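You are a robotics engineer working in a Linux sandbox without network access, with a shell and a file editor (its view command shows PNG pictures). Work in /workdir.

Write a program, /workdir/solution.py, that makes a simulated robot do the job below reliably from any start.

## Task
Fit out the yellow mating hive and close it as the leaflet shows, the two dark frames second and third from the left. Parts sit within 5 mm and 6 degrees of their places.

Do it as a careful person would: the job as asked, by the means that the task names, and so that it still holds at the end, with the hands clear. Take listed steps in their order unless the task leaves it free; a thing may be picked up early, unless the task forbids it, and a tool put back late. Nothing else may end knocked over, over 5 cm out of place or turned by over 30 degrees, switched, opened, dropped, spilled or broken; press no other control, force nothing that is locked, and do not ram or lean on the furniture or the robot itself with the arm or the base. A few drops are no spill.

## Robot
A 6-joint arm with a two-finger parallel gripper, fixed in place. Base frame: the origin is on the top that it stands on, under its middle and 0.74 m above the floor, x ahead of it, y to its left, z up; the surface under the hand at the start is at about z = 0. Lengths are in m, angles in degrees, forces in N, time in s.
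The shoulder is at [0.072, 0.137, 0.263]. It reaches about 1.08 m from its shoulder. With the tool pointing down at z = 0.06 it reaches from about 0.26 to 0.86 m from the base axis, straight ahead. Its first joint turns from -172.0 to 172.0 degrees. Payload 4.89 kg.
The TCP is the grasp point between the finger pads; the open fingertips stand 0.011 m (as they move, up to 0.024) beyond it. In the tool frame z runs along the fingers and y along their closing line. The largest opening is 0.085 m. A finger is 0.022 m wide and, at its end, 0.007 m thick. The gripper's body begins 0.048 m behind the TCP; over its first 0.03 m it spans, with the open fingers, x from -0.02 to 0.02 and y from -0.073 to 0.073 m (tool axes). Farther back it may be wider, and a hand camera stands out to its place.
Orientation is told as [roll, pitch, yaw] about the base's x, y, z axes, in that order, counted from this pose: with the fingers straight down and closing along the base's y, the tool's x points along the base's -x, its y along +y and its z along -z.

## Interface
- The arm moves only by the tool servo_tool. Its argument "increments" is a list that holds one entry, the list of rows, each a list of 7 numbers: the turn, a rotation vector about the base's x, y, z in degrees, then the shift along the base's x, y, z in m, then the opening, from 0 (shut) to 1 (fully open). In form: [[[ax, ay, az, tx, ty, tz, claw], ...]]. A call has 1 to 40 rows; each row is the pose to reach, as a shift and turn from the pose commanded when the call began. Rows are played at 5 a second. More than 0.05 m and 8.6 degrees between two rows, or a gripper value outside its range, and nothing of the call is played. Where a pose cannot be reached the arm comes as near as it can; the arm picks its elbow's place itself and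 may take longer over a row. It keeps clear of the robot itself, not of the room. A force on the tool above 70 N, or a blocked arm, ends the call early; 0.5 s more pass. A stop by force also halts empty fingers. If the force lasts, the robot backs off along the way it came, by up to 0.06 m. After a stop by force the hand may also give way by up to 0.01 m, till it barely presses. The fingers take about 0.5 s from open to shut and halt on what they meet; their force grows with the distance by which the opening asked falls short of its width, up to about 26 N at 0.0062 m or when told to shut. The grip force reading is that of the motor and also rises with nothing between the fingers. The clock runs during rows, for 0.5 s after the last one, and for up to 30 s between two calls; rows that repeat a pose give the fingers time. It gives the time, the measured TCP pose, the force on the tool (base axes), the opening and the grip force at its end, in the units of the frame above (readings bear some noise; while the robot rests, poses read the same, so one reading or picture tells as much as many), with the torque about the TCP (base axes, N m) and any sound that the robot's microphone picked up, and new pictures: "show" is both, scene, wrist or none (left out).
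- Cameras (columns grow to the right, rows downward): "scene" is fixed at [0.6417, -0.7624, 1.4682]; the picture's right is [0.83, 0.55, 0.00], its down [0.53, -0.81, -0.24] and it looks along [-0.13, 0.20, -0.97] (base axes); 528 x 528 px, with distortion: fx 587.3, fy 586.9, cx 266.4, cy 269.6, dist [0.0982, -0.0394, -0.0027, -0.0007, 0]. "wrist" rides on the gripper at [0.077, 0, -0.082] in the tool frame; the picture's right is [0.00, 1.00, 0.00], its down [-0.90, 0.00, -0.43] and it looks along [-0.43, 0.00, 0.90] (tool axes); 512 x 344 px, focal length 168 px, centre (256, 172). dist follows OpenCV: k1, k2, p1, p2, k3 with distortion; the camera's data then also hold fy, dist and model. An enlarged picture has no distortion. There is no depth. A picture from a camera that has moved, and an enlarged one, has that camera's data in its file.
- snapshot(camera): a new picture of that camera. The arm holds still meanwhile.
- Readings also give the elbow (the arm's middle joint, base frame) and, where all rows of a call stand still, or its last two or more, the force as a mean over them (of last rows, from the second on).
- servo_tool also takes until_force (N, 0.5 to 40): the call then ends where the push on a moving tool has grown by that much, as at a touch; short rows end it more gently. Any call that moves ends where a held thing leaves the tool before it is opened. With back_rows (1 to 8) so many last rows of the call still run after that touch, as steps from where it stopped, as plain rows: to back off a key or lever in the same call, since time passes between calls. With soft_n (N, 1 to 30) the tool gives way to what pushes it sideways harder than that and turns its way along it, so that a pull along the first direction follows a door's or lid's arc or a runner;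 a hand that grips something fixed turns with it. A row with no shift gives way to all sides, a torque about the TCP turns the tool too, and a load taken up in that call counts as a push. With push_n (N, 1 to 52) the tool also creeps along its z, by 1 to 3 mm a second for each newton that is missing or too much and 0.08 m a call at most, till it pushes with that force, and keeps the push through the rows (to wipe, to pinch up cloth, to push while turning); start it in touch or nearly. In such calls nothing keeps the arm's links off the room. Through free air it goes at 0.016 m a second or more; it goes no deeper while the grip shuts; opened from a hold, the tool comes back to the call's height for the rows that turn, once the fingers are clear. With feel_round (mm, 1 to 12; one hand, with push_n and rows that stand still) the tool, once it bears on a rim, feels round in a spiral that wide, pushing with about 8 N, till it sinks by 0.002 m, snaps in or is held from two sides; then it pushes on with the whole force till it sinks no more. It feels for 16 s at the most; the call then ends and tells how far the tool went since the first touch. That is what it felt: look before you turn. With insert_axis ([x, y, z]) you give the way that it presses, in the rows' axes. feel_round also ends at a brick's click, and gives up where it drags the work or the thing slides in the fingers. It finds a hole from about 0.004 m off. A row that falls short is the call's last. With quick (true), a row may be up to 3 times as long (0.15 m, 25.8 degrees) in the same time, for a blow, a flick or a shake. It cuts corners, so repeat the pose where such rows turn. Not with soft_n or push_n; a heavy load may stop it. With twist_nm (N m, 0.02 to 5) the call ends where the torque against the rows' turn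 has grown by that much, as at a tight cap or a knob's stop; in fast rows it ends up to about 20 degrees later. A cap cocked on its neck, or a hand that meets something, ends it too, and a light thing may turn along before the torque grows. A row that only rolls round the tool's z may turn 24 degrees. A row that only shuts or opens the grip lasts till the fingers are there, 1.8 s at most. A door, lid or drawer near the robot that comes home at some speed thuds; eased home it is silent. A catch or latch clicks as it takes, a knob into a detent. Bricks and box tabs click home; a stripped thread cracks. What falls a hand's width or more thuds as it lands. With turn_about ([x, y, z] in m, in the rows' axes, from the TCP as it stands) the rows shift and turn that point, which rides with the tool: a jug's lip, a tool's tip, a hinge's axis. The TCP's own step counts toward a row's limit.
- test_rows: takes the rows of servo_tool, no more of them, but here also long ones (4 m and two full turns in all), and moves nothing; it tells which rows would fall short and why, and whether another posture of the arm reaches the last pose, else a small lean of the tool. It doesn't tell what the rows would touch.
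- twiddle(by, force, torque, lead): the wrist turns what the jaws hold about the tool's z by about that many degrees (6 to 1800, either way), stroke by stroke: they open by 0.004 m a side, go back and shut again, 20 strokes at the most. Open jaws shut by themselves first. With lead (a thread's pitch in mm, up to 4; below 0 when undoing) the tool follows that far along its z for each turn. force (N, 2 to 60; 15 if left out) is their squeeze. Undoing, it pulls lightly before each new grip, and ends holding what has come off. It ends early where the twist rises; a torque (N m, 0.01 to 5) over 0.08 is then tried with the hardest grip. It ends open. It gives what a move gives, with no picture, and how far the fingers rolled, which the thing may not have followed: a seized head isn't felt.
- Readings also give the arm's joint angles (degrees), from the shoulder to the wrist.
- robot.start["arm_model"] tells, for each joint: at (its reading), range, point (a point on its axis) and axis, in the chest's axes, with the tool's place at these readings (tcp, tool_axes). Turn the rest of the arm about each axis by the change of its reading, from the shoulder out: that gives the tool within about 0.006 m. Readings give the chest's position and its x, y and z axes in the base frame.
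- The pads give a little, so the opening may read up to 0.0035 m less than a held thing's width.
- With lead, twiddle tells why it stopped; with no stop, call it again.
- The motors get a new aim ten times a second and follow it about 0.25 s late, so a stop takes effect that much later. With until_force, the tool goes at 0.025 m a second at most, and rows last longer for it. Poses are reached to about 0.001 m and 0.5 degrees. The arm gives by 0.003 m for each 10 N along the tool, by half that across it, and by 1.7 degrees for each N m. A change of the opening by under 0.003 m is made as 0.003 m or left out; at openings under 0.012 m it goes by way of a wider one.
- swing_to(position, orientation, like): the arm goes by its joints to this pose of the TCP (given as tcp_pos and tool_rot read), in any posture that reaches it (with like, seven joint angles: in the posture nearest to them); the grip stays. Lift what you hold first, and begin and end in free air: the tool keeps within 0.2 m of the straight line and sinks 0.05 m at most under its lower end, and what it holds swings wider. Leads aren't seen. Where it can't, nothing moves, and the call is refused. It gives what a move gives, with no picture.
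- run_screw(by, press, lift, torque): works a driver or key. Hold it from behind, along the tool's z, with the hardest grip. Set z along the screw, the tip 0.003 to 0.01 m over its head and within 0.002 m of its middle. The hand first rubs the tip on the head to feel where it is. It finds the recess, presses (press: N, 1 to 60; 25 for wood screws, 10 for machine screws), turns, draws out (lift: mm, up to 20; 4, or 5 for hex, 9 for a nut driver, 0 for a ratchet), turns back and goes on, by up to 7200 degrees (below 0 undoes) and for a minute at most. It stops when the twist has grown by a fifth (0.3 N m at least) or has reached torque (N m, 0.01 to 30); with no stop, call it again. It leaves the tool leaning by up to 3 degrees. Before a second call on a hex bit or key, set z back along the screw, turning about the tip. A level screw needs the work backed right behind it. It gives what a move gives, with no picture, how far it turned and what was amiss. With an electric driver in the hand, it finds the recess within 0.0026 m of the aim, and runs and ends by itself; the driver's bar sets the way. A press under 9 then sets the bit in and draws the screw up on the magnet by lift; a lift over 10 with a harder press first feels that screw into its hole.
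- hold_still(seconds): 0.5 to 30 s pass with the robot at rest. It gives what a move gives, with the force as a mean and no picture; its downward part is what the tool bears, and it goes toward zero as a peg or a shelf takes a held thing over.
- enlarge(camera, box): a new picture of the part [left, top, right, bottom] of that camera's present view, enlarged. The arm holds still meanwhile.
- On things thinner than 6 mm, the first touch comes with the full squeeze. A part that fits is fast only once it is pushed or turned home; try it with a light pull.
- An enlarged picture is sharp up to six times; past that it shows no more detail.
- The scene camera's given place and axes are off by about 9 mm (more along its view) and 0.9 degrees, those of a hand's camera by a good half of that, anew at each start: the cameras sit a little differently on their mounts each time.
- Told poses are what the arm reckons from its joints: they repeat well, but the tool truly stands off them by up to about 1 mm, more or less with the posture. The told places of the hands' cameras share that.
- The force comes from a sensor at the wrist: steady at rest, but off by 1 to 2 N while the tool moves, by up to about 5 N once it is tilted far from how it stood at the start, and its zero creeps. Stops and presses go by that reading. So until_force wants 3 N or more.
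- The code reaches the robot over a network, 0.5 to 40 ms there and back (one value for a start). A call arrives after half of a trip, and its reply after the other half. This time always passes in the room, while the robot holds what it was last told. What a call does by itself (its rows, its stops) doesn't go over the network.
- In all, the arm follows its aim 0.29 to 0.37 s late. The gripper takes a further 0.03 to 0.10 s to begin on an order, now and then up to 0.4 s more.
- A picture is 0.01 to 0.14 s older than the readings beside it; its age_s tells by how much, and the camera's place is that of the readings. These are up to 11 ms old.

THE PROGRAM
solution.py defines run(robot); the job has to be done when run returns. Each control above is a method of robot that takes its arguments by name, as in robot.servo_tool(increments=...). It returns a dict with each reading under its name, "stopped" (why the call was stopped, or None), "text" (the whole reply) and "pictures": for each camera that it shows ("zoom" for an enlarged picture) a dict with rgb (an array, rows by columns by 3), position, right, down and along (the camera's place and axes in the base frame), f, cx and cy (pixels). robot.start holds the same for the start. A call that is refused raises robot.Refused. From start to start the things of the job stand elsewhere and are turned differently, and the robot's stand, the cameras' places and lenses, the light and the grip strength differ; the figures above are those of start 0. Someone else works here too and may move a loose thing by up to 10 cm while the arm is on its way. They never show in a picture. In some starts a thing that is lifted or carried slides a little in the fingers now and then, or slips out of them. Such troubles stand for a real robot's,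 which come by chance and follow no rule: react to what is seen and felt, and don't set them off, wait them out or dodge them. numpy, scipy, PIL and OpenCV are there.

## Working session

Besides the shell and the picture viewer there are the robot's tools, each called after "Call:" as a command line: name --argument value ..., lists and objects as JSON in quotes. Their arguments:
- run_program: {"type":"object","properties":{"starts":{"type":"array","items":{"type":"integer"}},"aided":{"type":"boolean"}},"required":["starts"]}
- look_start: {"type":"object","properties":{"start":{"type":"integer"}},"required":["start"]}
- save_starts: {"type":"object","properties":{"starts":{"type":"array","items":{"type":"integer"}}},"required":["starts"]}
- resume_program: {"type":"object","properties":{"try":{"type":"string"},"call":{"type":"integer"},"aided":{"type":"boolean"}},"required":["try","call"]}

Start 0 reads:
time: 0.0
tcp_pos: [0.6193, 0.0844, 0.3527]
tool_rot: [0.0, 0.0, 0.0]
ft_force: [0.0, 0.0, 0.0]
torque: [0.0, 0.0, 0.0]
grip_width: 0.0853
grasp_force: 0.0
joint angles: [-5.1, 9.1, 0.0, 93.8, 102.9, 90.0, -5.1]
elbow: [0.1282, 0.0011, 0.6829]
chest position: [0.0001, 0.0, 0.2631]
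chest axes: [[1.0, 0.0, 0.0], [0.0, 1.0, 0.0], [0.0, 0.0, 1.0]]
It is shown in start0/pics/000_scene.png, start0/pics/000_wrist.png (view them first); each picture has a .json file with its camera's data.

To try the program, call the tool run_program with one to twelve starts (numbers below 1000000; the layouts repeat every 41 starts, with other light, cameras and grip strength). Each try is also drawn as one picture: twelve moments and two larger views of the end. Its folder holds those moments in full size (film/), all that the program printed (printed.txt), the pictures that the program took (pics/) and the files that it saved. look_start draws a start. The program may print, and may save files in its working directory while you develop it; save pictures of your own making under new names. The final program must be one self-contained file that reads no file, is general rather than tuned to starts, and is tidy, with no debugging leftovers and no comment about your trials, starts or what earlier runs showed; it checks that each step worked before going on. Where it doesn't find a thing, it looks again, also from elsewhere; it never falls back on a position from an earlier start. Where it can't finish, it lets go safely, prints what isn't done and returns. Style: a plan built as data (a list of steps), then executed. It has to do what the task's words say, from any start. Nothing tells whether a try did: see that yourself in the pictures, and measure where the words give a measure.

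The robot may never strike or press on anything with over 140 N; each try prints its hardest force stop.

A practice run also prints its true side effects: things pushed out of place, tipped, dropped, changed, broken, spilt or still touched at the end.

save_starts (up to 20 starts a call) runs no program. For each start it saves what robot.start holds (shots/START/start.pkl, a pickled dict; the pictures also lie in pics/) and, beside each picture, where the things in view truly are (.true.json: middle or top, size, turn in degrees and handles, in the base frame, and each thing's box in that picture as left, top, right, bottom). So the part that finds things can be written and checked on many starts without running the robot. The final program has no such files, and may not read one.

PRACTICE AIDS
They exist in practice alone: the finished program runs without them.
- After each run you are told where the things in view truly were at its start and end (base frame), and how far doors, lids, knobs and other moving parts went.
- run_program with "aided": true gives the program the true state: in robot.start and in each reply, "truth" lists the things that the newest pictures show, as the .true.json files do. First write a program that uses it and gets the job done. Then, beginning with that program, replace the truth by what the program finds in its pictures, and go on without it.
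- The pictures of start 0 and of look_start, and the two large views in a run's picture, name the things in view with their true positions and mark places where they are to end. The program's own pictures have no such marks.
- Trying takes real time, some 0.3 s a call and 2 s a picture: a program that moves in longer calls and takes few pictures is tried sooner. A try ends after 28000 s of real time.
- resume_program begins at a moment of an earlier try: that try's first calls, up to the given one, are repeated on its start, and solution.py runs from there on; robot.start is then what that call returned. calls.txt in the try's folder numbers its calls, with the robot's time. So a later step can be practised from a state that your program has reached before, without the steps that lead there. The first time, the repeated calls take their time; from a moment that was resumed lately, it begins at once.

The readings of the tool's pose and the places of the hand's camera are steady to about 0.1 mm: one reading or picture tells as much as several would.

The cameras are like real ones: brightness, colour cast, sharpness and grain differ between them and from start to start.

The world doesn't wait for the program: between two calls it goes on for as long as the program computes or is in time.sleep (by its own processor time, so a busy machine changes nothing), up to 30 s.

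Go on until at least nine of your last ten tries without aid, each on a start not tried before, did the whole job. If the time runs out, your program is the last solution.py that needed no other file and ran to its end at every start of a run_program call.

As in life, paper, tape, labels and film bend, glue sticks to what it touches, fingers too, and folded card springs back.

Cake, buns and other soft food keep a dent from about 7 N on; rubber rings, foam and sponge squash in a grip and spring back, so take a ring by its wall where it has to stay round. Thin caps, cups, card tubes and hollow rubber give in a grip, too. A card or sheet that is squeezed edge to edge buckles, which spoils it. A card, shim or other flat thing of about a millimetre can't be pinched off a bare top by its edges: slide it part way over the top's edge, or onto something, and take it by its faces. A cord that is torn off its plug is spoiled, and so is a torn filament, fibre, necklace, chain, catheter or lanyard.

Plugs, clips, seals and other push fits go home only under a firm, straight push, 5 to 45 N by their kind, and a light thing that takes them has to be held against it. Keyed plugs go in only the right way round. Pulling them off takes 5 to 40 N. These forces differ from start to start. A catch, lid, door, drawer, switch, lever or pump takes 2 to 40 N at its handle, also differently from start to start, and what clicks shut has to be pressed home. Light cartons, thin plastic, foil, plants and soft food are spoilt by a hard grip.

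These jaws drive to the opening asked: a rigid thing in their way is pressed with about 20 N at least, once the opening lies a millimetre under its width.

```bash
cd /workdir; ls -laR . | head -50; cat start0/pics/*.json
```

```text
.:
total 16
drwxr-xr-x  4 agent agent 4096 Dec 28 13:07 .
drwxr-xr-x 22 root  root  4096 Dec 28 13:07 ..
drwxr-xr-x  2 agent agent 4096 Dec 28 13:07 pics
drwxr-xr-x  3 agent agent 4096 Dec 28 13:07 start0

./pics:
total 8
drwxr-xr-x 2 agent agent 4096 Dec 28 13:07 .
drwxr-xr-x 4 agent agent 4096 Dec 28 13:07 ..

./start0:
total 12
drwxr-xr-x 3 agent agent 4096 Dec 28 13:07 .
drwxr-xr-x 4 agent agent 4096 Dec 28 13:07 ..
drwxr-xr-x 2 agent agent 4096 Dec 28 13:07 pics

./start0/pics:
total 740
drwxr-xr-x 2 agent agent   4096 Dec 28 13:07 .
drwxr-xr-x 3 agent agent   4096 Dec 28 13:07 ..
-rw-r--r-- 1 agent agent    278 Jan  1  1970 000_scene.json
-rw-r--r-- 1 agent agent 422736 Jan  1  1970 000_scene.png
-rw-r--r-- 1 agent agent    193 Jan  1  1970 000_wrist.json
-rw-r--r-- 1 agent agent 314415 Jan  1  1970 000_wrist.png
{"position": [0.6417, -0.7624, 1.4682], "right": [0.8343, 0.5513, 0.0], "down": [0.5348, -0.8094, -0.2425], "along": [-0.1337, 0.2024, -0.9701], "f": 587.3, "cx": 266.4, "cy": 269.6, "fy": 586.9, "dist": [0.0982, -0.0394, -0.0027, -0.0007, 0], "model": "radial", "age_s": 0.024}{"position": [0.5432, 0.0845, 0.434], "right": [0.0015, 1.0, 0.001], "down": [0.9026, -0.0018, 0.4304], "along": [0.4304, 0.0003, -0.9026], "f": 168.2, "cx": 256.0, "cy": 172.0, "age_s": 0.036}
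```

View /workdir/start0/pics/000_scene.png

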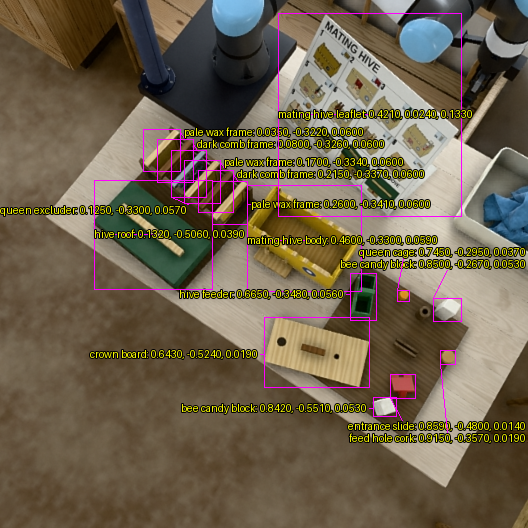

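View /workdir/start0/pics/000_wrist.png

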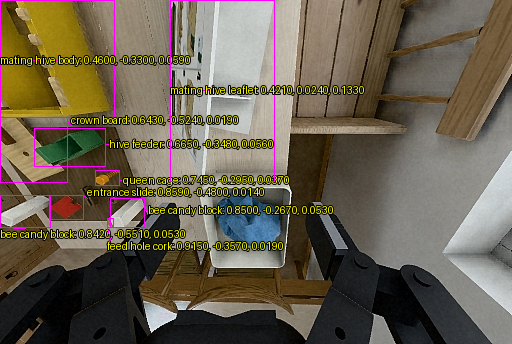

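Call:
save_starts --starts '[0,1,2,3,4,5,6,7,8,9,10,11,12,13,14,15,16,17,18,19]'

```text
shots/0: start.pkl, pics/000_scene.true.json, pics/000_wrist.true.json
shots/1: start.pkl, pics/000_scene.true.json, pics/000_wrist.true.json
shots/2: start.pkl, pics/000_scene.true.json, pics/000_wrist.true.json
shots/3: start.pkl, pics/000_scene.true.json, pics/000_wrist.true.json
shots/4: start.pkl, pics/000_scene.true.json, pics/000_wrist.true.json
shots/5: start.pkl, pics/000_scene.true.json, pics/000_wrist.true.json
shots/6: start.pkl, pics/000_scene.true.json, pics/000_wrist.true.json
shots/7: start.pkl, pics/000_scene.true.json, pics/000_wrist.true.json
shots/8: start.pkl, pics/000_scene.true.json, pics/000_wrist.true.json
shots/9: start.pkl, pics/000_scene.true.json, pics/000_wrist.true.json
shots/10: start.pkl, pics/000_scene.true.json, pics/000_wrist.true.json
shots/11: start.pkl, pics/000_scene.true.json, pics/000_wrist.true.json
shots/12: start.pkl, pics/000_scene.true.json, pics/000_wrist.true.json
shots/13: start.pkl, pics/000_scene.true.json, pics/000_wrist.true.json
shots/14: start.pkl, pics/000_scene.true.json, pics/000_wrist.true.json
shots/15: start.pkl, pics/000_scene.true.json, pics/000_wrist.true.json
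shots/16: start.pkl, pics/000_scene.true.json, pics/000_wrist.true.json
shots/17: start.pkl, pics/000_scene.true.json, pics/000_wrist.true.json
shots/18: start.pkl, pics/000_scene.true.json, pics/000_wrist.true.json
shots/19: start.pkl, pics/000_scene.true.json, pics/000_wrist.true.json
```

```bash
cd /workdir; ls -R shots | head -30; cat shots/0/pics/*scene*.true.json; python3 -c "
import pickle
d=pickle.load(open('shots/0/start.pkl','rb'))
for k,v in d.items():
    if k!='pictures': print(k,v)
    else:
        for c in v: print(c,{a:(b if a!='rgb' else b.shape) for a,b in v[c].items()})
"; nproc; free -g; python3 -c "import cv2,scipy,numpy,sys;print(cv2.__version__,scipy.__version__,numpy.__version__,sys.version)"; pip list 2>/dev/null
```

```text
shots:
0
1
10
11
12
13
14
15
16
17
18
19
2
3
4
5
6
7
8
9

shots/0:
pics
start.pkl

shots/0/pics:
000_scene.json
000_scene.png
000_scene.true.json
{"time_s": 0.0, "things": [{"name": "mating hive body", "centre": [0.46, -0.33, 0.059], "size": [0.25, 0.162, 0.118], "yaw": 0.0, "tilt": 0, "foot_top_z": [0.0, 0.119], "box": [247, 185, 361, 291]}, {"name": "pale wax frame", "centre": [0.035, -0.322, 0.06], "size": [0.016, 0.12, 0.088], "yaw": -5.0, "tilt": 0, "foot_top_z": [0.016, 0.104], "box": [143, 129, 180, 171]}, {"name": "dark comb frame", "centre": [0.215, -0.337, 0.06], "size": [0.016, 0.12, 0.088], "yaw": -5.0, "tilt": 0, "foot_top_z": [0.016, 0.104], "box": [198, 170, 233, 212]}, {"name": "dark comb frame", "centre": [0.08, -0.326, 0.06], "size": [0.016, 0.12, 0.088], "yaw": -5.0, "tilt": 0, "foot_top_z": [0.016, 0.104], "box": [157, 139, 193, 182]}, {"name": "pale wax frame", "centre": [0.17, -0.334, 0.06], "size": [0.016, 0.12, 0.088], "yaw": -5.0, "tilt": 0, "foot_top_z": [0.016, 0.104], "box": [184, 160, 220, 203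]}, {"name": "pale wax frame", "centre": [0.26, -0.341, 0.06], "size": [0.016, 0.12, 0.088], "yaw": -5.0, "tilt": 0, "foot_top_z": [0.016, 0.104], "box": [212, 181, 247, 224]}, {"name": "bee candy block", "centre": [0.842, -0.551, 0.053], "size": [0.029, 0.034, 0.09], "yaw": 50.0, "tilt": 0, "foot_top_z": [0.008, 0.098], "box": [373, 397, 396, 416]}, {"name": "bee candy block", "centre": [0.85, -0.267, 0.053], "size": [0.029, 0.034, 0.09], "yaw": 89.0, "tilt": 0, "foot_top_z": [0.008, 0.098], "box": [433, 298, 461, 321]}, {"name": "entrance slide", "centre": [0.859, -0.48, 0.014], "size": [0.05, 0.028, 0.05], "yaw": 33.0, "tilt": 54, "foot_top_z": [-0.012, 0.041], "box": [390, 374, 415, 398]}, {"name": "hive feeder", "centre": [0.665, -0.348, 0.056], "size": [0.041, 0.1, 0.096], "yaw": -157.0, "tilt": 0, "foot_top_z": [0.008, 0.104], "box": [350, 273, 376, 320]}, {"name": "queen excluder", "centre": [0.125, -0.33, 0.057], "size": [0.012, 0.12, 0.094], "yaw": -5.0, "tilt": 0, "foot_top_z": [0.01, 0.104], "box": [171, 150, 206, 197]}, {"name": "crown board", "centre": [0.643, -0.524, 0.019], "size": [0.24, 0.115, 0.022], "yaw": -161.0, "tilt": 0, "foot_top_z": [0.008, 0.03], "box": [264, 317, 369, 387]}, {"name": "queen cage", "centre": [0.745, -0.295, 0.037], "size": [0.022, 0.022, 0.058], "yaw": 34.0, "tilt": 0, "foot_top_z": [0.008, 0.066], "box": [397, 290, 409, 301]}, {"name": "feed hole cork", "centre": [0.915, -0.357, 0.019], "size": [0.032, 0.032, 0.021], "yaw": 179.0, "tilt": 0, "foot_top_z": [0.008, 0.029], "box": [440, 350, 455, 364]}, {"name": "hive roof", "centre": [0.132, -0.506, 0.039], "size": [0.268, 0.143, 0.062], "yaw": -5.0, "tilt": 0, "foot_top_z": [0.008, 0.07], "box": [94, 180, 212, 289]}, {"name": "mating hive leaflet", "centre": [0.421, 0.024, 0.133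], "size": [0.42, 0.193, 0.265], "yaw": -12.0, "tilt": 0, "foot_top_z": [0.0, 0.265], "box": [278, 13, 461, 216]}]}stopped None
text time: 0.0
tcp_pos: [0.6193, 0.0844, 0.3527]
tool_rot: [0.0, 0.0, 0.0]
ft_force: [0.0, 0.0, 0.0]
torque: [0.0, 0.0, 0.0]
grip_width: 0.0853
grasp_force: 0.0
joint angles: [-5.1, 9.1, 0.0, 93.8, 102.9, 90.0, -5.1]
elbow: [0.1282, 0.0011, 0.6829]
chest position: [0.0001, 0.0, 0.2631]
chest axes: [[1.0, 0.0, 0.0], [0.0, 1.0, 0.0], [0.0, 0.0, 1.0]]
time 0.0
tcp_pos [0.6193, 0.0844, 0.3527]
tool_rot [0.0, 0.0, 0.0]
ft_force [0.0, 0.0, 0.0]
torque [0.0, 0.0, 0.0]
grip_width 0.0853
grasp_force 0.0
joint angles [-5.1, 9.1, 0.0, 93.8, 102.9, 90.0, -5.1]
elbow [0.1282, 0.0011, 0.6829]
chest position [0.0001, 0.0, 0.2631]
chest axes [[1.0, 0.0, 0.0], [0.0, 1.0, 0.0], [0.0, 0.0, 1.0]]
scene {'position': array([ 0.6417, -0.7624,  1.4682]), 'right': array([0.8343, 0.5513, 0.    ]), 'down': array([ 0.5348, -0.8094, -0.2425]), 'along': array([-0.1337,  0.2024, -0.9701]), 'f': 587.3, 'cx': 266.4, 'cy': 269.6, 'fy': 586.9, 'dist': array([ 0.0982, -0.0394, -0.0027, -0.0007,  0.    ]), 'model': 'radial', 'age_s': 0.024, 'rgb': (528, 528, 3)}
wrist {'position': array([0.5432, 0.0845, 0.434 ]), 'right': array([0.0015, 1.    , 0.001 ]), 'down': array([ 0.9026, -0.0018,  0.4304]), 'along': array([ 4.304e-01,  3.000e-04, -9.026e-01]), 'f': 168.2, 'cx': 256.0, 'cy': 172.0, 'age_s': 0.036, 'rgb': (344, 512, 3)}
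arm_model {'at': [-5.11, 9.14, 0.0, 93.78, 102.91, 90.0, -5.12], 'range': [[-170.0, 170.0], [-95.0, 112.0], [0.0, 0.0], [2.0, 164.0], [-66.0, 273.0], [-170.0, 170.0], [-175.0, 175.0]], 'point': [[0.06, 0.0, 0.0], [0.0723, 0.1375, 0.0], [0.0723, 0.1375, 0.0], [0.1279, 0.001, 0.4196], [0.5084, -0.0331, 0.3319], [0.5198, 0.0934, 0.3319], [0.6193, 0.0845, 0.2319]], 'axis': [[0.0, 0.0, 1.0], [0.0891, 0.996, 0.0], [0.0, 0.0, 0.0], [0.0891, 0.996, 0.0], [-0.0891, -0.996, 0.0], [-0.996, 0.0891, 0.0003], [-0.0003, -0.0001, -1.0]], 'slides': [False, False, False, False, False, False, False], 'tcp': [0.6193, 0.0845, 0.0899], 'tool_axes': [[-1.0, -0.0001, 0.0003], [-0.0001, 1.0, -0.0001], [-0.0003, -0.0001, -1.0]]}
2
               total        used        free      shared  buff/cache   available
Mem:               3           0           3           0           0           3
Swap:              0           0           0
4.12.0 1.16.1 2.3.5 3.13.15 (main, Aug  5 2026, 12:25:43) [GCC 15.3.0]
```

Call:
save_starts --starts '[20,21,22,23,24,25,26]'

```text
shots/20: start.pkl, pics/000_scene.true.json, pics/000_wrist.true.json
shots/21: start.pkl, pics/000_scene.true.json, pics/000_wrist.true.json
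shots/22: start.pkl, pics/000_scene.true.json, pics/000_wrist.true.json
shots/23: start.pkl, pics/000_scene.true.json, pics/000_wrist.true.json
shots/24: start.pkl, pics/000_scene.true.json, pics/000_wrist.true.json
shots/25: start.pkl, pics/000_scene.true.json, pics/000_wrist.true.json
shots/26: start.pkl, pics/000_scene.true.json, pics/000_wrist.true.json
```

```bash
cd /workdir; cat > solution.py <<'E'
from PIL import Image
def run(robot):
    for i,b in enumerate([[278,13,461,196],[300,10,400,110],[350,40,450,140],[290,70,390,170],[350,110,450,210],[240,175,365,300],[130,115,255,240],[90,170,220,300],[260,290,380,410],[345,260,470,385],[360,330,460,430]]):
        r=robot.enlarge(camera='scene',box=b)
        p=r['pictures']['zoom']
        print(r['text']); print({k:(v if k!='rgb' else v.shape) for k,v in p.items()})
E
```

```text
(no output)
```

Call:
run_program --starts '[0]' --aided true

```text
start 0: the program ran to its end; ended at 1 s after 11 calls; force stops 0; side effects: none; picture: runs/003_start0/film.png
truly, at the start (base frame, m): mating hive body middle [0.46, -0.33, 0.059], turned 0.0 degrees; pale wax frame middle [0.035, -0.322, 0.06], turned -5.0 degrees; dark comb frame middle [0.215, -0.337, 0.06], turned -5.0 degrees; dark comb frame middle [0.08, -0.326, 0.06], turned -5.0 degrees; pale wax frame middle [0.17, -0.334, 0.06], turned -5.0 degrees; pale wax frame middle [0.26, -0.341, 0.06], turned -5.0 degrees; bee candy block middle [0.842, -0.551, 0.053], turned 50.0 degrees; bee candy block middle [0.85, -0.267, 0.053], turned 89.0 degrees; entrance slide middle [0.859, -0.48, 0.014], turned 33.0 degrees; hive feeder middle [0.665, -0.348, 0.056], turned -157.0 degrees; queen excluder middle [0.125, -0.33, 0.057],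 turned -5.0 degrees; crown board middle [0.643, -0.524, 0.019], turned -161.0 degrees; queen cage middle [0.745, -0.295, 0.037], turned 34.0 degrees; feed hole cork middle [0.915, -0.357, 0.019], turned 179.0 degrees; hive roof middle [0.132, -0.506, 0.039], turned -5.0 degrees; mating hive leaflet middle [0.421, 0.024, 0.133], turned -12.0 degrees
truly, at the end (base frame, m): mating hive body middle [0.46, -0.33, 0.059], turned 0.0 degrees; pale wax frame middle [0.035, -0.322, 0.06], turned -5.0 degrees; dark comb frame middle [0.215, -0.337, 0.06], turned -5.0 degrees; dark comb frame middle [0.08, -0.326, 0.06], turned -5.0 degrees; pale wax frame middle [0.17, -0.334, 0.06], turned -5.0 degrees; pale wax frame middle [0.26, -0.341, 0.06], turned -5.0 degrees; bee candy block middle [0.842, -0.551, 0.053], turned 50.0 degrees; bee candy block middle [0.85, -0.267, 0.053], turned 89.0 degrees; entrance slide middle [0.859, -0.48, 0.014], turned 33.0 degrees; hive feeder middle [0.665, -0.348, 0.056], turned -157.0 degrees; queen excluder middle [0.125, -0.33, 0.057], turned -5.0 degrees; crown board middle [0.643, -0.524, 0.019], turned -161.0 degrees; queen cage middle [0.745, -0.295, 0.037], turned 34.0 degrees; feed hole cork middle [0.915, -0.357, 0.019], turned 179.0 degrees; hive roof middle [0.132, -0.506, 0.039], turned -5.0 degrees; mating hive leaflet middle [0.421, 0.024, 0.133], turned -12.0 degrees
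34.8, 'cx': -439.0, 'cy': 1207.0, 'age_s': 0.031, 'rgb': (528, 528, 3)}
5.32 times; it has an f, cx and cy of its own
{'position': array([ 0.6417, -0.7624,  1.4682]), 'right': array([0.8343, 0.5513, 0.    ]), 'down': array([ 0.5348, -0.8094, -0.2425]), 'along': array([-0.1337,  0.2024, -0.9701]), 'f': 3122.0, 'cx': -124.4, 'cy': 1050.5, 'age_s': 0.037, 'rgb': (528, 528, 3)}
5.32 times; it has an f, cx and cy of its own
{'position': array([ 0.6417, -0.7624,  1.4682]), 'right': array([0.8343, 0.5513, 0.    ]), 'down': array([ 0.5348, -0.8094, -0.2425]), 'along': array([-0.1337,  0.2024, -0.9701]), 'f': 3127.1, 'cx': -440.5, 'cy': 841.2, 'age_s': 0.044, 'rgb': (528, 528, 3)}
4.23 times; it has an f, cx and cy of its own
{'position': array([ 0.6417, -0.7624,  1.4682]), 'right': array([0.8343, 0.5513, 0.    ]), 'down': array([ 0.5348, -0.8094, -0.2425]), 'along': array([-0.1337,  0.2024, -0.9701]), 'f': 2486.3, 'cx': 111.5, 'cy': 399.0, 'age_s': 0.037, 'rgb': (528, 528, 3)}
4.25 times; it has an f, cx and cy of its own
{'position': array([ 0.6417, -0.7624,  1.4682]), 'right': array([0.8343, 0.5513, 0.    ]), 'down': array([ 0.5348, -0.8094, -0.2425]), 'along': array([-0.1337,  0.2024, -0.9701]), 'f': 2494.4, 'cx': 575.9, 'cy': 651.9, 'age_s': 0.031, 'rgb': (528, 528, 3)}
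4.08 times; it has an f, cx and cy of its own
{'position': array([ 0.6417, -0.7624,  1.4682]), 'right': array([0.8343, 0.5513, 0.    ]), 'down': array([ 0.5348, -0.8094, -0.2425]), 'along': array([-0.1337,  0.2024, -0.9701]), 'f': 2393.5, 'cx': 714.4, 'cy': 404.0, 'age_s': 0.037, 'rgb': (528, 528, 3)}
4.41 times; it has an f, cx and cy of its own
{'position': array([ 0.6417, -0.7624,  1.4682]), 'right': array([0.8343, 0.5513, 0.    ]), 'down': array([ 0.5348, -0.8094, -0.2425]), 'along': array([-0.1337,  0.2024, -0.9701]), 'f': 2591.9, 'cx': 28.0, 'cy': -90.1, 'age_s': 0.031, 'rgb': (528, 528, 3)}
4.23 times; it has an f, cx and cy of its own
{'position': array([ 0.6417, -0.7624,  1.4682]), 'right': array([0.8343, 0.5513, 0.    ]), 'down': array([ 0.5348, -0.8094, -0.2425]), 'along': array([-0.1337,  0.2024, -0.9701]), 'f': 2486.3, 'cx': -328.4, 'cy': 40.5, 'age_s': 0.047, 'rgb': (528, 528, 3)}
5.31 times; it has an f, cx and cy of its own
{'position': array([ 0.6417, -0.7624,  1.4682]), 'right': array([0.8343, 0.5513, 0.    ]), 'down': array([ 0.5348, -0.8094, -0.2425]), 'along': array([-0.1337,  0.2024, -0.9701]), 'f': 3119.5, 'cx': -492.1, 'cy': -319.2, 'age_s': 0.021, 'rgb': (528, 528, 3)}
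```

```bash
cd /workdir; ls -R runs/003_start0; cat runs/003_start0/calls.txt
```

```text
runs/003_start0:
calls.txt
film
film.png
pics
printed.txt
solution.py

runs/003_start0/film:
00_0s.png
01_0s.png
02_0s.png
03_0s.png
04_0s.png
05_0s.png
06_1s.png
07_1s.png
08_1s.png
09_1s.png
10_1s.png
11_1s.png

runs/003_start0/pics:
000_scene.json
000_scene.png
000_wrist.json
000_wrist.png
001_zoom.json
001_zoom.png
002_zoom.json
002_zoom.png
003_zoom.json
003_zoom.png
004_zoom.json
004_zoom.png
005_zoom.json
005_zoom.png
006_zoom.json
006_zoom.png
007_zoom.json
007_zoom.png
008_zoom.json
008_zoom.png
009_zoom.json
009_zoom.png
010_zoom.json
010_zoom.png
011_zoom.json
011_zoom.png
1 0.0 s enlarge
2 0.1 s enlarge
3 0.1 s enlarge
4 0.2 s enlarge
5 0.2 s enlarge
6 0.3 s enlarge
7 0.3 s enlarge
8 0.4 s enlarge
9 0.4 s enlarge
10 0.5 s enlarge
11 0.5 s enlarge
```

View /workdir/runs/003_start0/film.png

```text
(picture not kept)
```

```bash
cd /workdir; mkdir -p tmp; cat > mont.py <<'E'
import sys
from PIL import Image
def mont(out,files,cols,scale=1.0):
    ims=[Image.open(f).convert('RGB') if isinstance(f,str) else Image.fromarray(f) for f in files]
    ims=[i.resize((int(i.width*scale),int(i.height*scale)),Image.LANCZOS) for i in ims]
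    w=max(i.width for i in ims);h=max(i.height for i in ims)
    rows=(len(ims)+cols-1)//cols
    M=Image.new('RGB',(w*cols,h*rows))
    for k,i in enumerate(ims): M.paste(i,((k%cols)*w,(k//cols)*h))
    M.save(out)
if __name__=='__main__':
    mont(sys.argv[1],sys.argv[4:],int(sys.argv[2]),float(sys.argv[3]))
E
P=runs/003_start0/pics
python3 - <<'E'
from PIL import Image
P='/workdir/runs/003_start0/pics/'
Image.open(P+'001_zoom.png').resize((1300,1300),Image.LANCZOS).rotate(40,Image.BICUBIC).save('/workdir/tmp/a.png')
E
python3 mont.py tmp/b.png 2 1.3 $P/002_zoom.png $P/003_zoom.png $P/004_zoom.png $P/005_zoom.png
python3 mont.py tmp/c.png 3 1 $P/006_zoom.png $P/007_zoom.png $P/008_zoom.png $P/009_zoom.png $P/010_zoom.png $P/011_zoom.png
```

```text
(no output)
```

View /workdir/tmp/a.png

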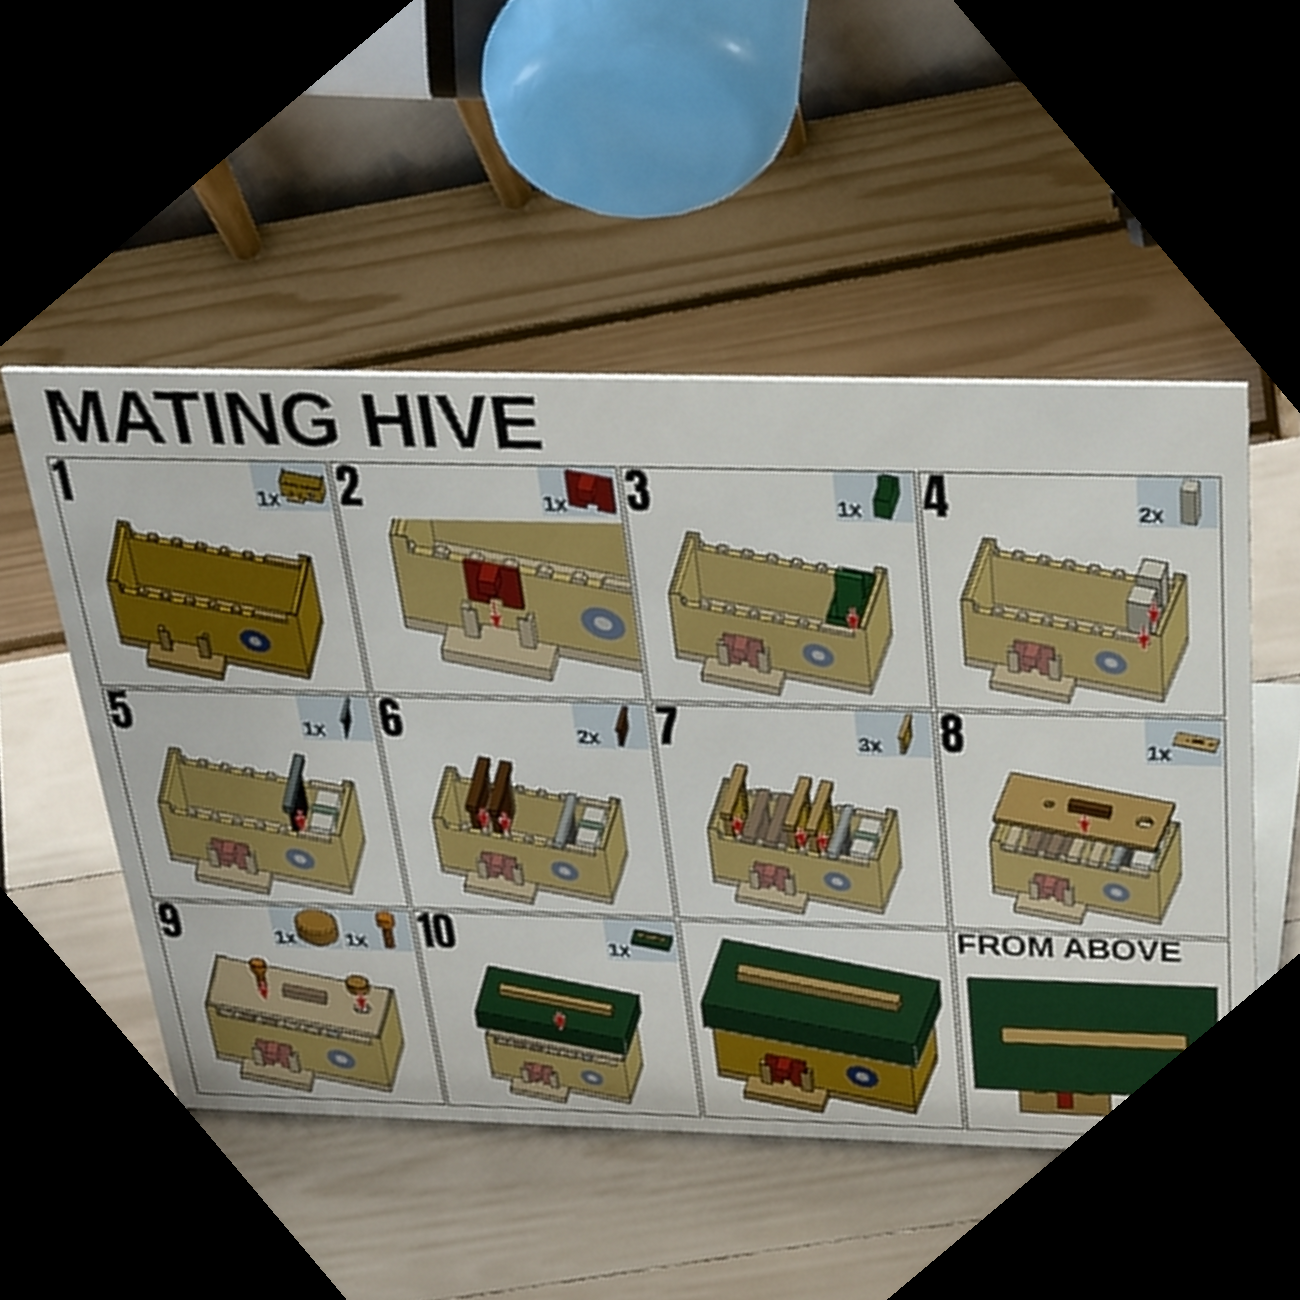

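View /workdir/tmp/c.png

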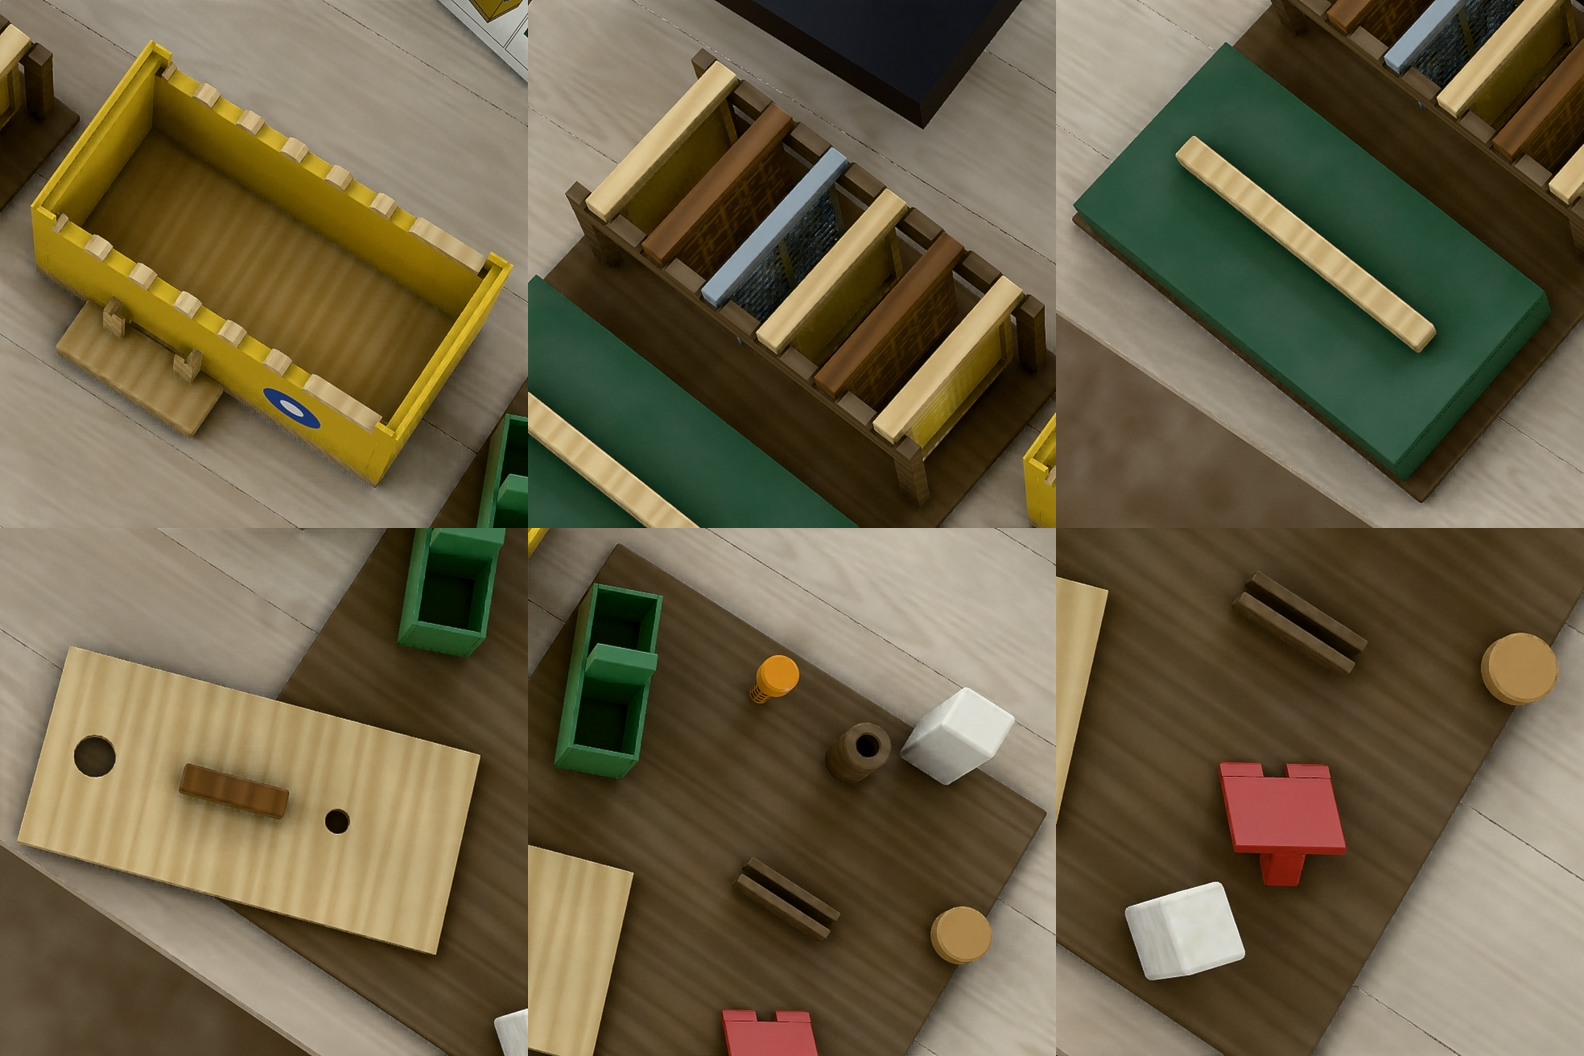

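```bash
cd /workdir; python3 - <<'E'
import pickle,json
from mont import mont
ims=[pickle.load(open(f'shots/{i}/start.pkl','rb'))['pictures']['scene']['rgb'] for i in range(27)]
mont('tmp/a.png',ims[:9],3);mont('tmp/b.png',ims[9:18],3);mont('tmp/c.png',ims[18:],3)
import collections
T=collections.defaultdict(list)
for i in range(27):
    d=pickle.load(open(f'shots/{i}/start.pkl','rb'))
    print(i,d['tcp_pos'],d['tool_rot'],d['pictures']['scene']['position'],d['pictures']['scene']['along'],d['pictures']['scene']['f'],d['pictures']['wrist']['f'],d['joint angles'])
    for t in json.load(open(f'shots/{i}/pics/000_scene.true.json'))['things']:
        T[t['name']].append((i,t['centre'],t['size'],t['yaw'],t['tilt'],t['foot_top_z']))
for n in ['mating hive body','entrance slide','queen cage','hive feeder','crown board']:
    print(n)
    for x in T[n]: print('  ',*x)
print(T.keys())
E
```

```text
0 [0.6193, 0.0844, 0.3527] [0.0, 0.0, 0.0] [ 0.6417 -0.7624  1.4682] [-0.1337  0.2024 -0.9701] 587.3 168.2 [-5.1, 9.1, 0.0, 93.8, 102.9, 90.0, -5.1]
1 [0.4881, 0.3758, 0.3799] [0.0, -0.1, 0.1] [1.2844 0.0818 0.8959] [-0.6061 -0.0555 -0.7935] 450.8 168.2 [27.7, 38.1, 0.0, 48.3, 266.5, -90.1, -152.4]
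2 [0.3448, 0.3094, 0.3426] [0.0, 0.0, 0.0] [ 0.7919 -0.1881  1.1254] [-0.2392  0.2165 -0.9465] 448.1 168.2 [28.8, -11.1, 0.0, 115.1, 104.1, 90.0, 28.8]
3 [0.445, 0.3177, 0.2962] [0.0, 0.0, 0.1] [ 0.8199 -0.0781  1.1153] [-0.2276 -0.0044 -0.9737] 446.9 168.2 [23.9, 2.5, 0.0, 109.9, 112.4, 90.0, 23.9]
4 [0.6204, 0.1665, 0.3535] [0.0, 0.0, 0.0] [ 0.7798 -0.3067  1.1035] [-0.2304  0.2674 -0.9356] 432.5 168.2 [3.3, 11.7, 0.0, 90.6, 102.4, 90.0, 3.3]
5 [0.3744, 0.3147, 0.3144] [-0.1, 0.0, 0.0] [0.9015 0.0914 1.1208] [-0.2616 -0.0672 -0.9628] 431.5 168.2 [27.6, -6.2, 0.0, 115.4, 109.3, 90.1, 27.6]
6 [0.427, 0.1949, 0.3501] [0.0, 0.0, 0.0] [ 0.8001 -0.0351  1.0915] [-0.2124 -0.0358 -0.9765] 448.4 168.2 [9.2, -12.1, 0.0, 114.9, 102.8, 90.0, 9.2]
7 [0.4956, 0.2108, 0.3484] [0.0, 0.0, 0.0] [ 0.8868 -0.0917  1.0926] [-0.2752  0.0775 -0.9583] 500.8 168.2 [9.8, -2.0, 0.0, 106.4, 104.4, 90.0, 9.7]
8 [0.6201, 0.0955, 0.353] [0.0, 0.0, 0.0] [ 0.3231 -0.5888  1.0984] [ 0.1775  0.2385 -0.9548] 397.3 168.2 [-4.0, 9.5, 0.0, 93.4, 102.9, 90.0, -4.0]
9 [0.3592, 0.2623, 0.3061] [0.0, 0.1, 0.1] [ 0.7341 -0.2771  1.115 ] [-0.2471  0.1874 -0.9507] 402.6 168.2 [21.5, -12.9, 0.0, 122.2, 109.2, 90.0, 21.5]
10 [0.6181, 0.1979, 0.3529] [0.0, 0.0, 0.0] [ 0.8113 -0.2473  1.1234] [-0.224   0.2508 -0.9418] 434.3 168.2 [6.4, 12.7, 0.0, 89.5, 102.2, 90.0, 6.4]
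11 [0.5178, 0.3863, 0.3373] [0.0, 0.0, 0.0] [ 0.9013 -0.2437  1.4439] [-0.2404  0.1475 -0.9594] 612.8 168.2 [27.2, 14.1, 0.0, 90.1, 104.2, 90.0, 27.2]
12 [0.4514, 0.3306, 0.3366] [0.0, 0.0, 0.1] [ 0.8683 -0.1081  1.1103] [-0.2542  0.0279 -0.9667] 453.6 168.2 [25.0, 2.4, 0.0, 103.7, 106.2, 90.0, 24.9]
13 [0.5195, -0.2793, 0.3798] [0.0, 0.0, 0.0] [1.0663 0.0452 1.4824] [-0.2613 -0.0417 -0.9644] 577.7 168.2 [-45.7, 4.6, 0.0, 94.9, 99.5, 90.0, -45.7]
14 [0.6178, 0.1999, 0.3529] [0.0, 0.0, 0.0] [ 0.2309 -0.5023  0.9749] [ 0.27    0.4402 -0.8564] 475.3 168.2 [6.7, 12.8, 0.0, 89.4, 102.1, 90.0, 6.7]
15 [0.4933, -0.2241, 0.2901] [0.0, 0.0, 0.0] [0.8454 0.1006 1.1148] [-0.1822 -0.0922 -0.9789] 445.4 168.2 [-43.3, 1.2, 0.0, 112.2, 113.5, 90.0, -43.3]
16 [0.4144, 0.2246, 0.277] [0.0, 0.0, 0.0] [0.8214 0.0462 1.1426] [-0.1847 -0.0432 -0.9818] 435.7 168.2 [13.7, -7.8, 0.0, 122.7, 114.9, 90.0, 13.7]
17 [0.4223, 0.3701, 0.3314] [0.0, 0.0, 0.0] [ 0.6153 -0.316   1.1102] [-0.0479  0.2176 -0.9749] 450.3 168.2 [30.7, 3.4, 0.0, 103.4, 106.8, 90.0, 30.7]
18 [0.453, 0.3953, 0.3134] [0.0, 0.0, 0.0] [ 0.5274 -0.4231  1.1222] [ 0.0536  0.2898 -0.9556] 515.4 168.2 [31.2, 9.5, 0.0, 99.4, 108.8, 90.0, 31.2]
19 [0.4775, 0.2915, 0.2876] [-0.1, 0.0, 0.0] [ 0.6075 -0.3192  1.1039] [-0.0263  0.2404 -0.9703] 444.6 168.2 [19.7, 4.3, 0.0, 109.3, 113.7, 90.1, 19.7]
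20 [0.2966, 0.3153, 0.3527] [-0.1, 0.0, 0.0] [ 0.7398 -0.1696  1.1937] [-0.2369  0.1669 -0.9571] 467.5 168.2 [33.3, -15.5, 0.0, 116.9, 101.4, 90.0, 33.3]
21 [0.4287, 0.2406, 0.3806] [0.0, 0.0, 0.0] [ 0.5681 -0.2942  1.1519] [ 0.0189  0.2238 -0.9744] 547.2 168.2 [15.4, -9.2, 0.0, 108.0, 98.8, 90.0, 15.4]
22 [0.5474, 0.4215, 0.3531] [0.0, 0.0, 0.0] [1.1191 0.2729 0.9364] [-0.5308 -0.2205 -0.8183] 422.7 168.2 [28.8, 19.8, 0.0, 80.1, 100.0, 90.0, 28.9]Traceback (most recent call last):
  File "<stdin>", line 11, in <module>
KeyError: 'size'
```

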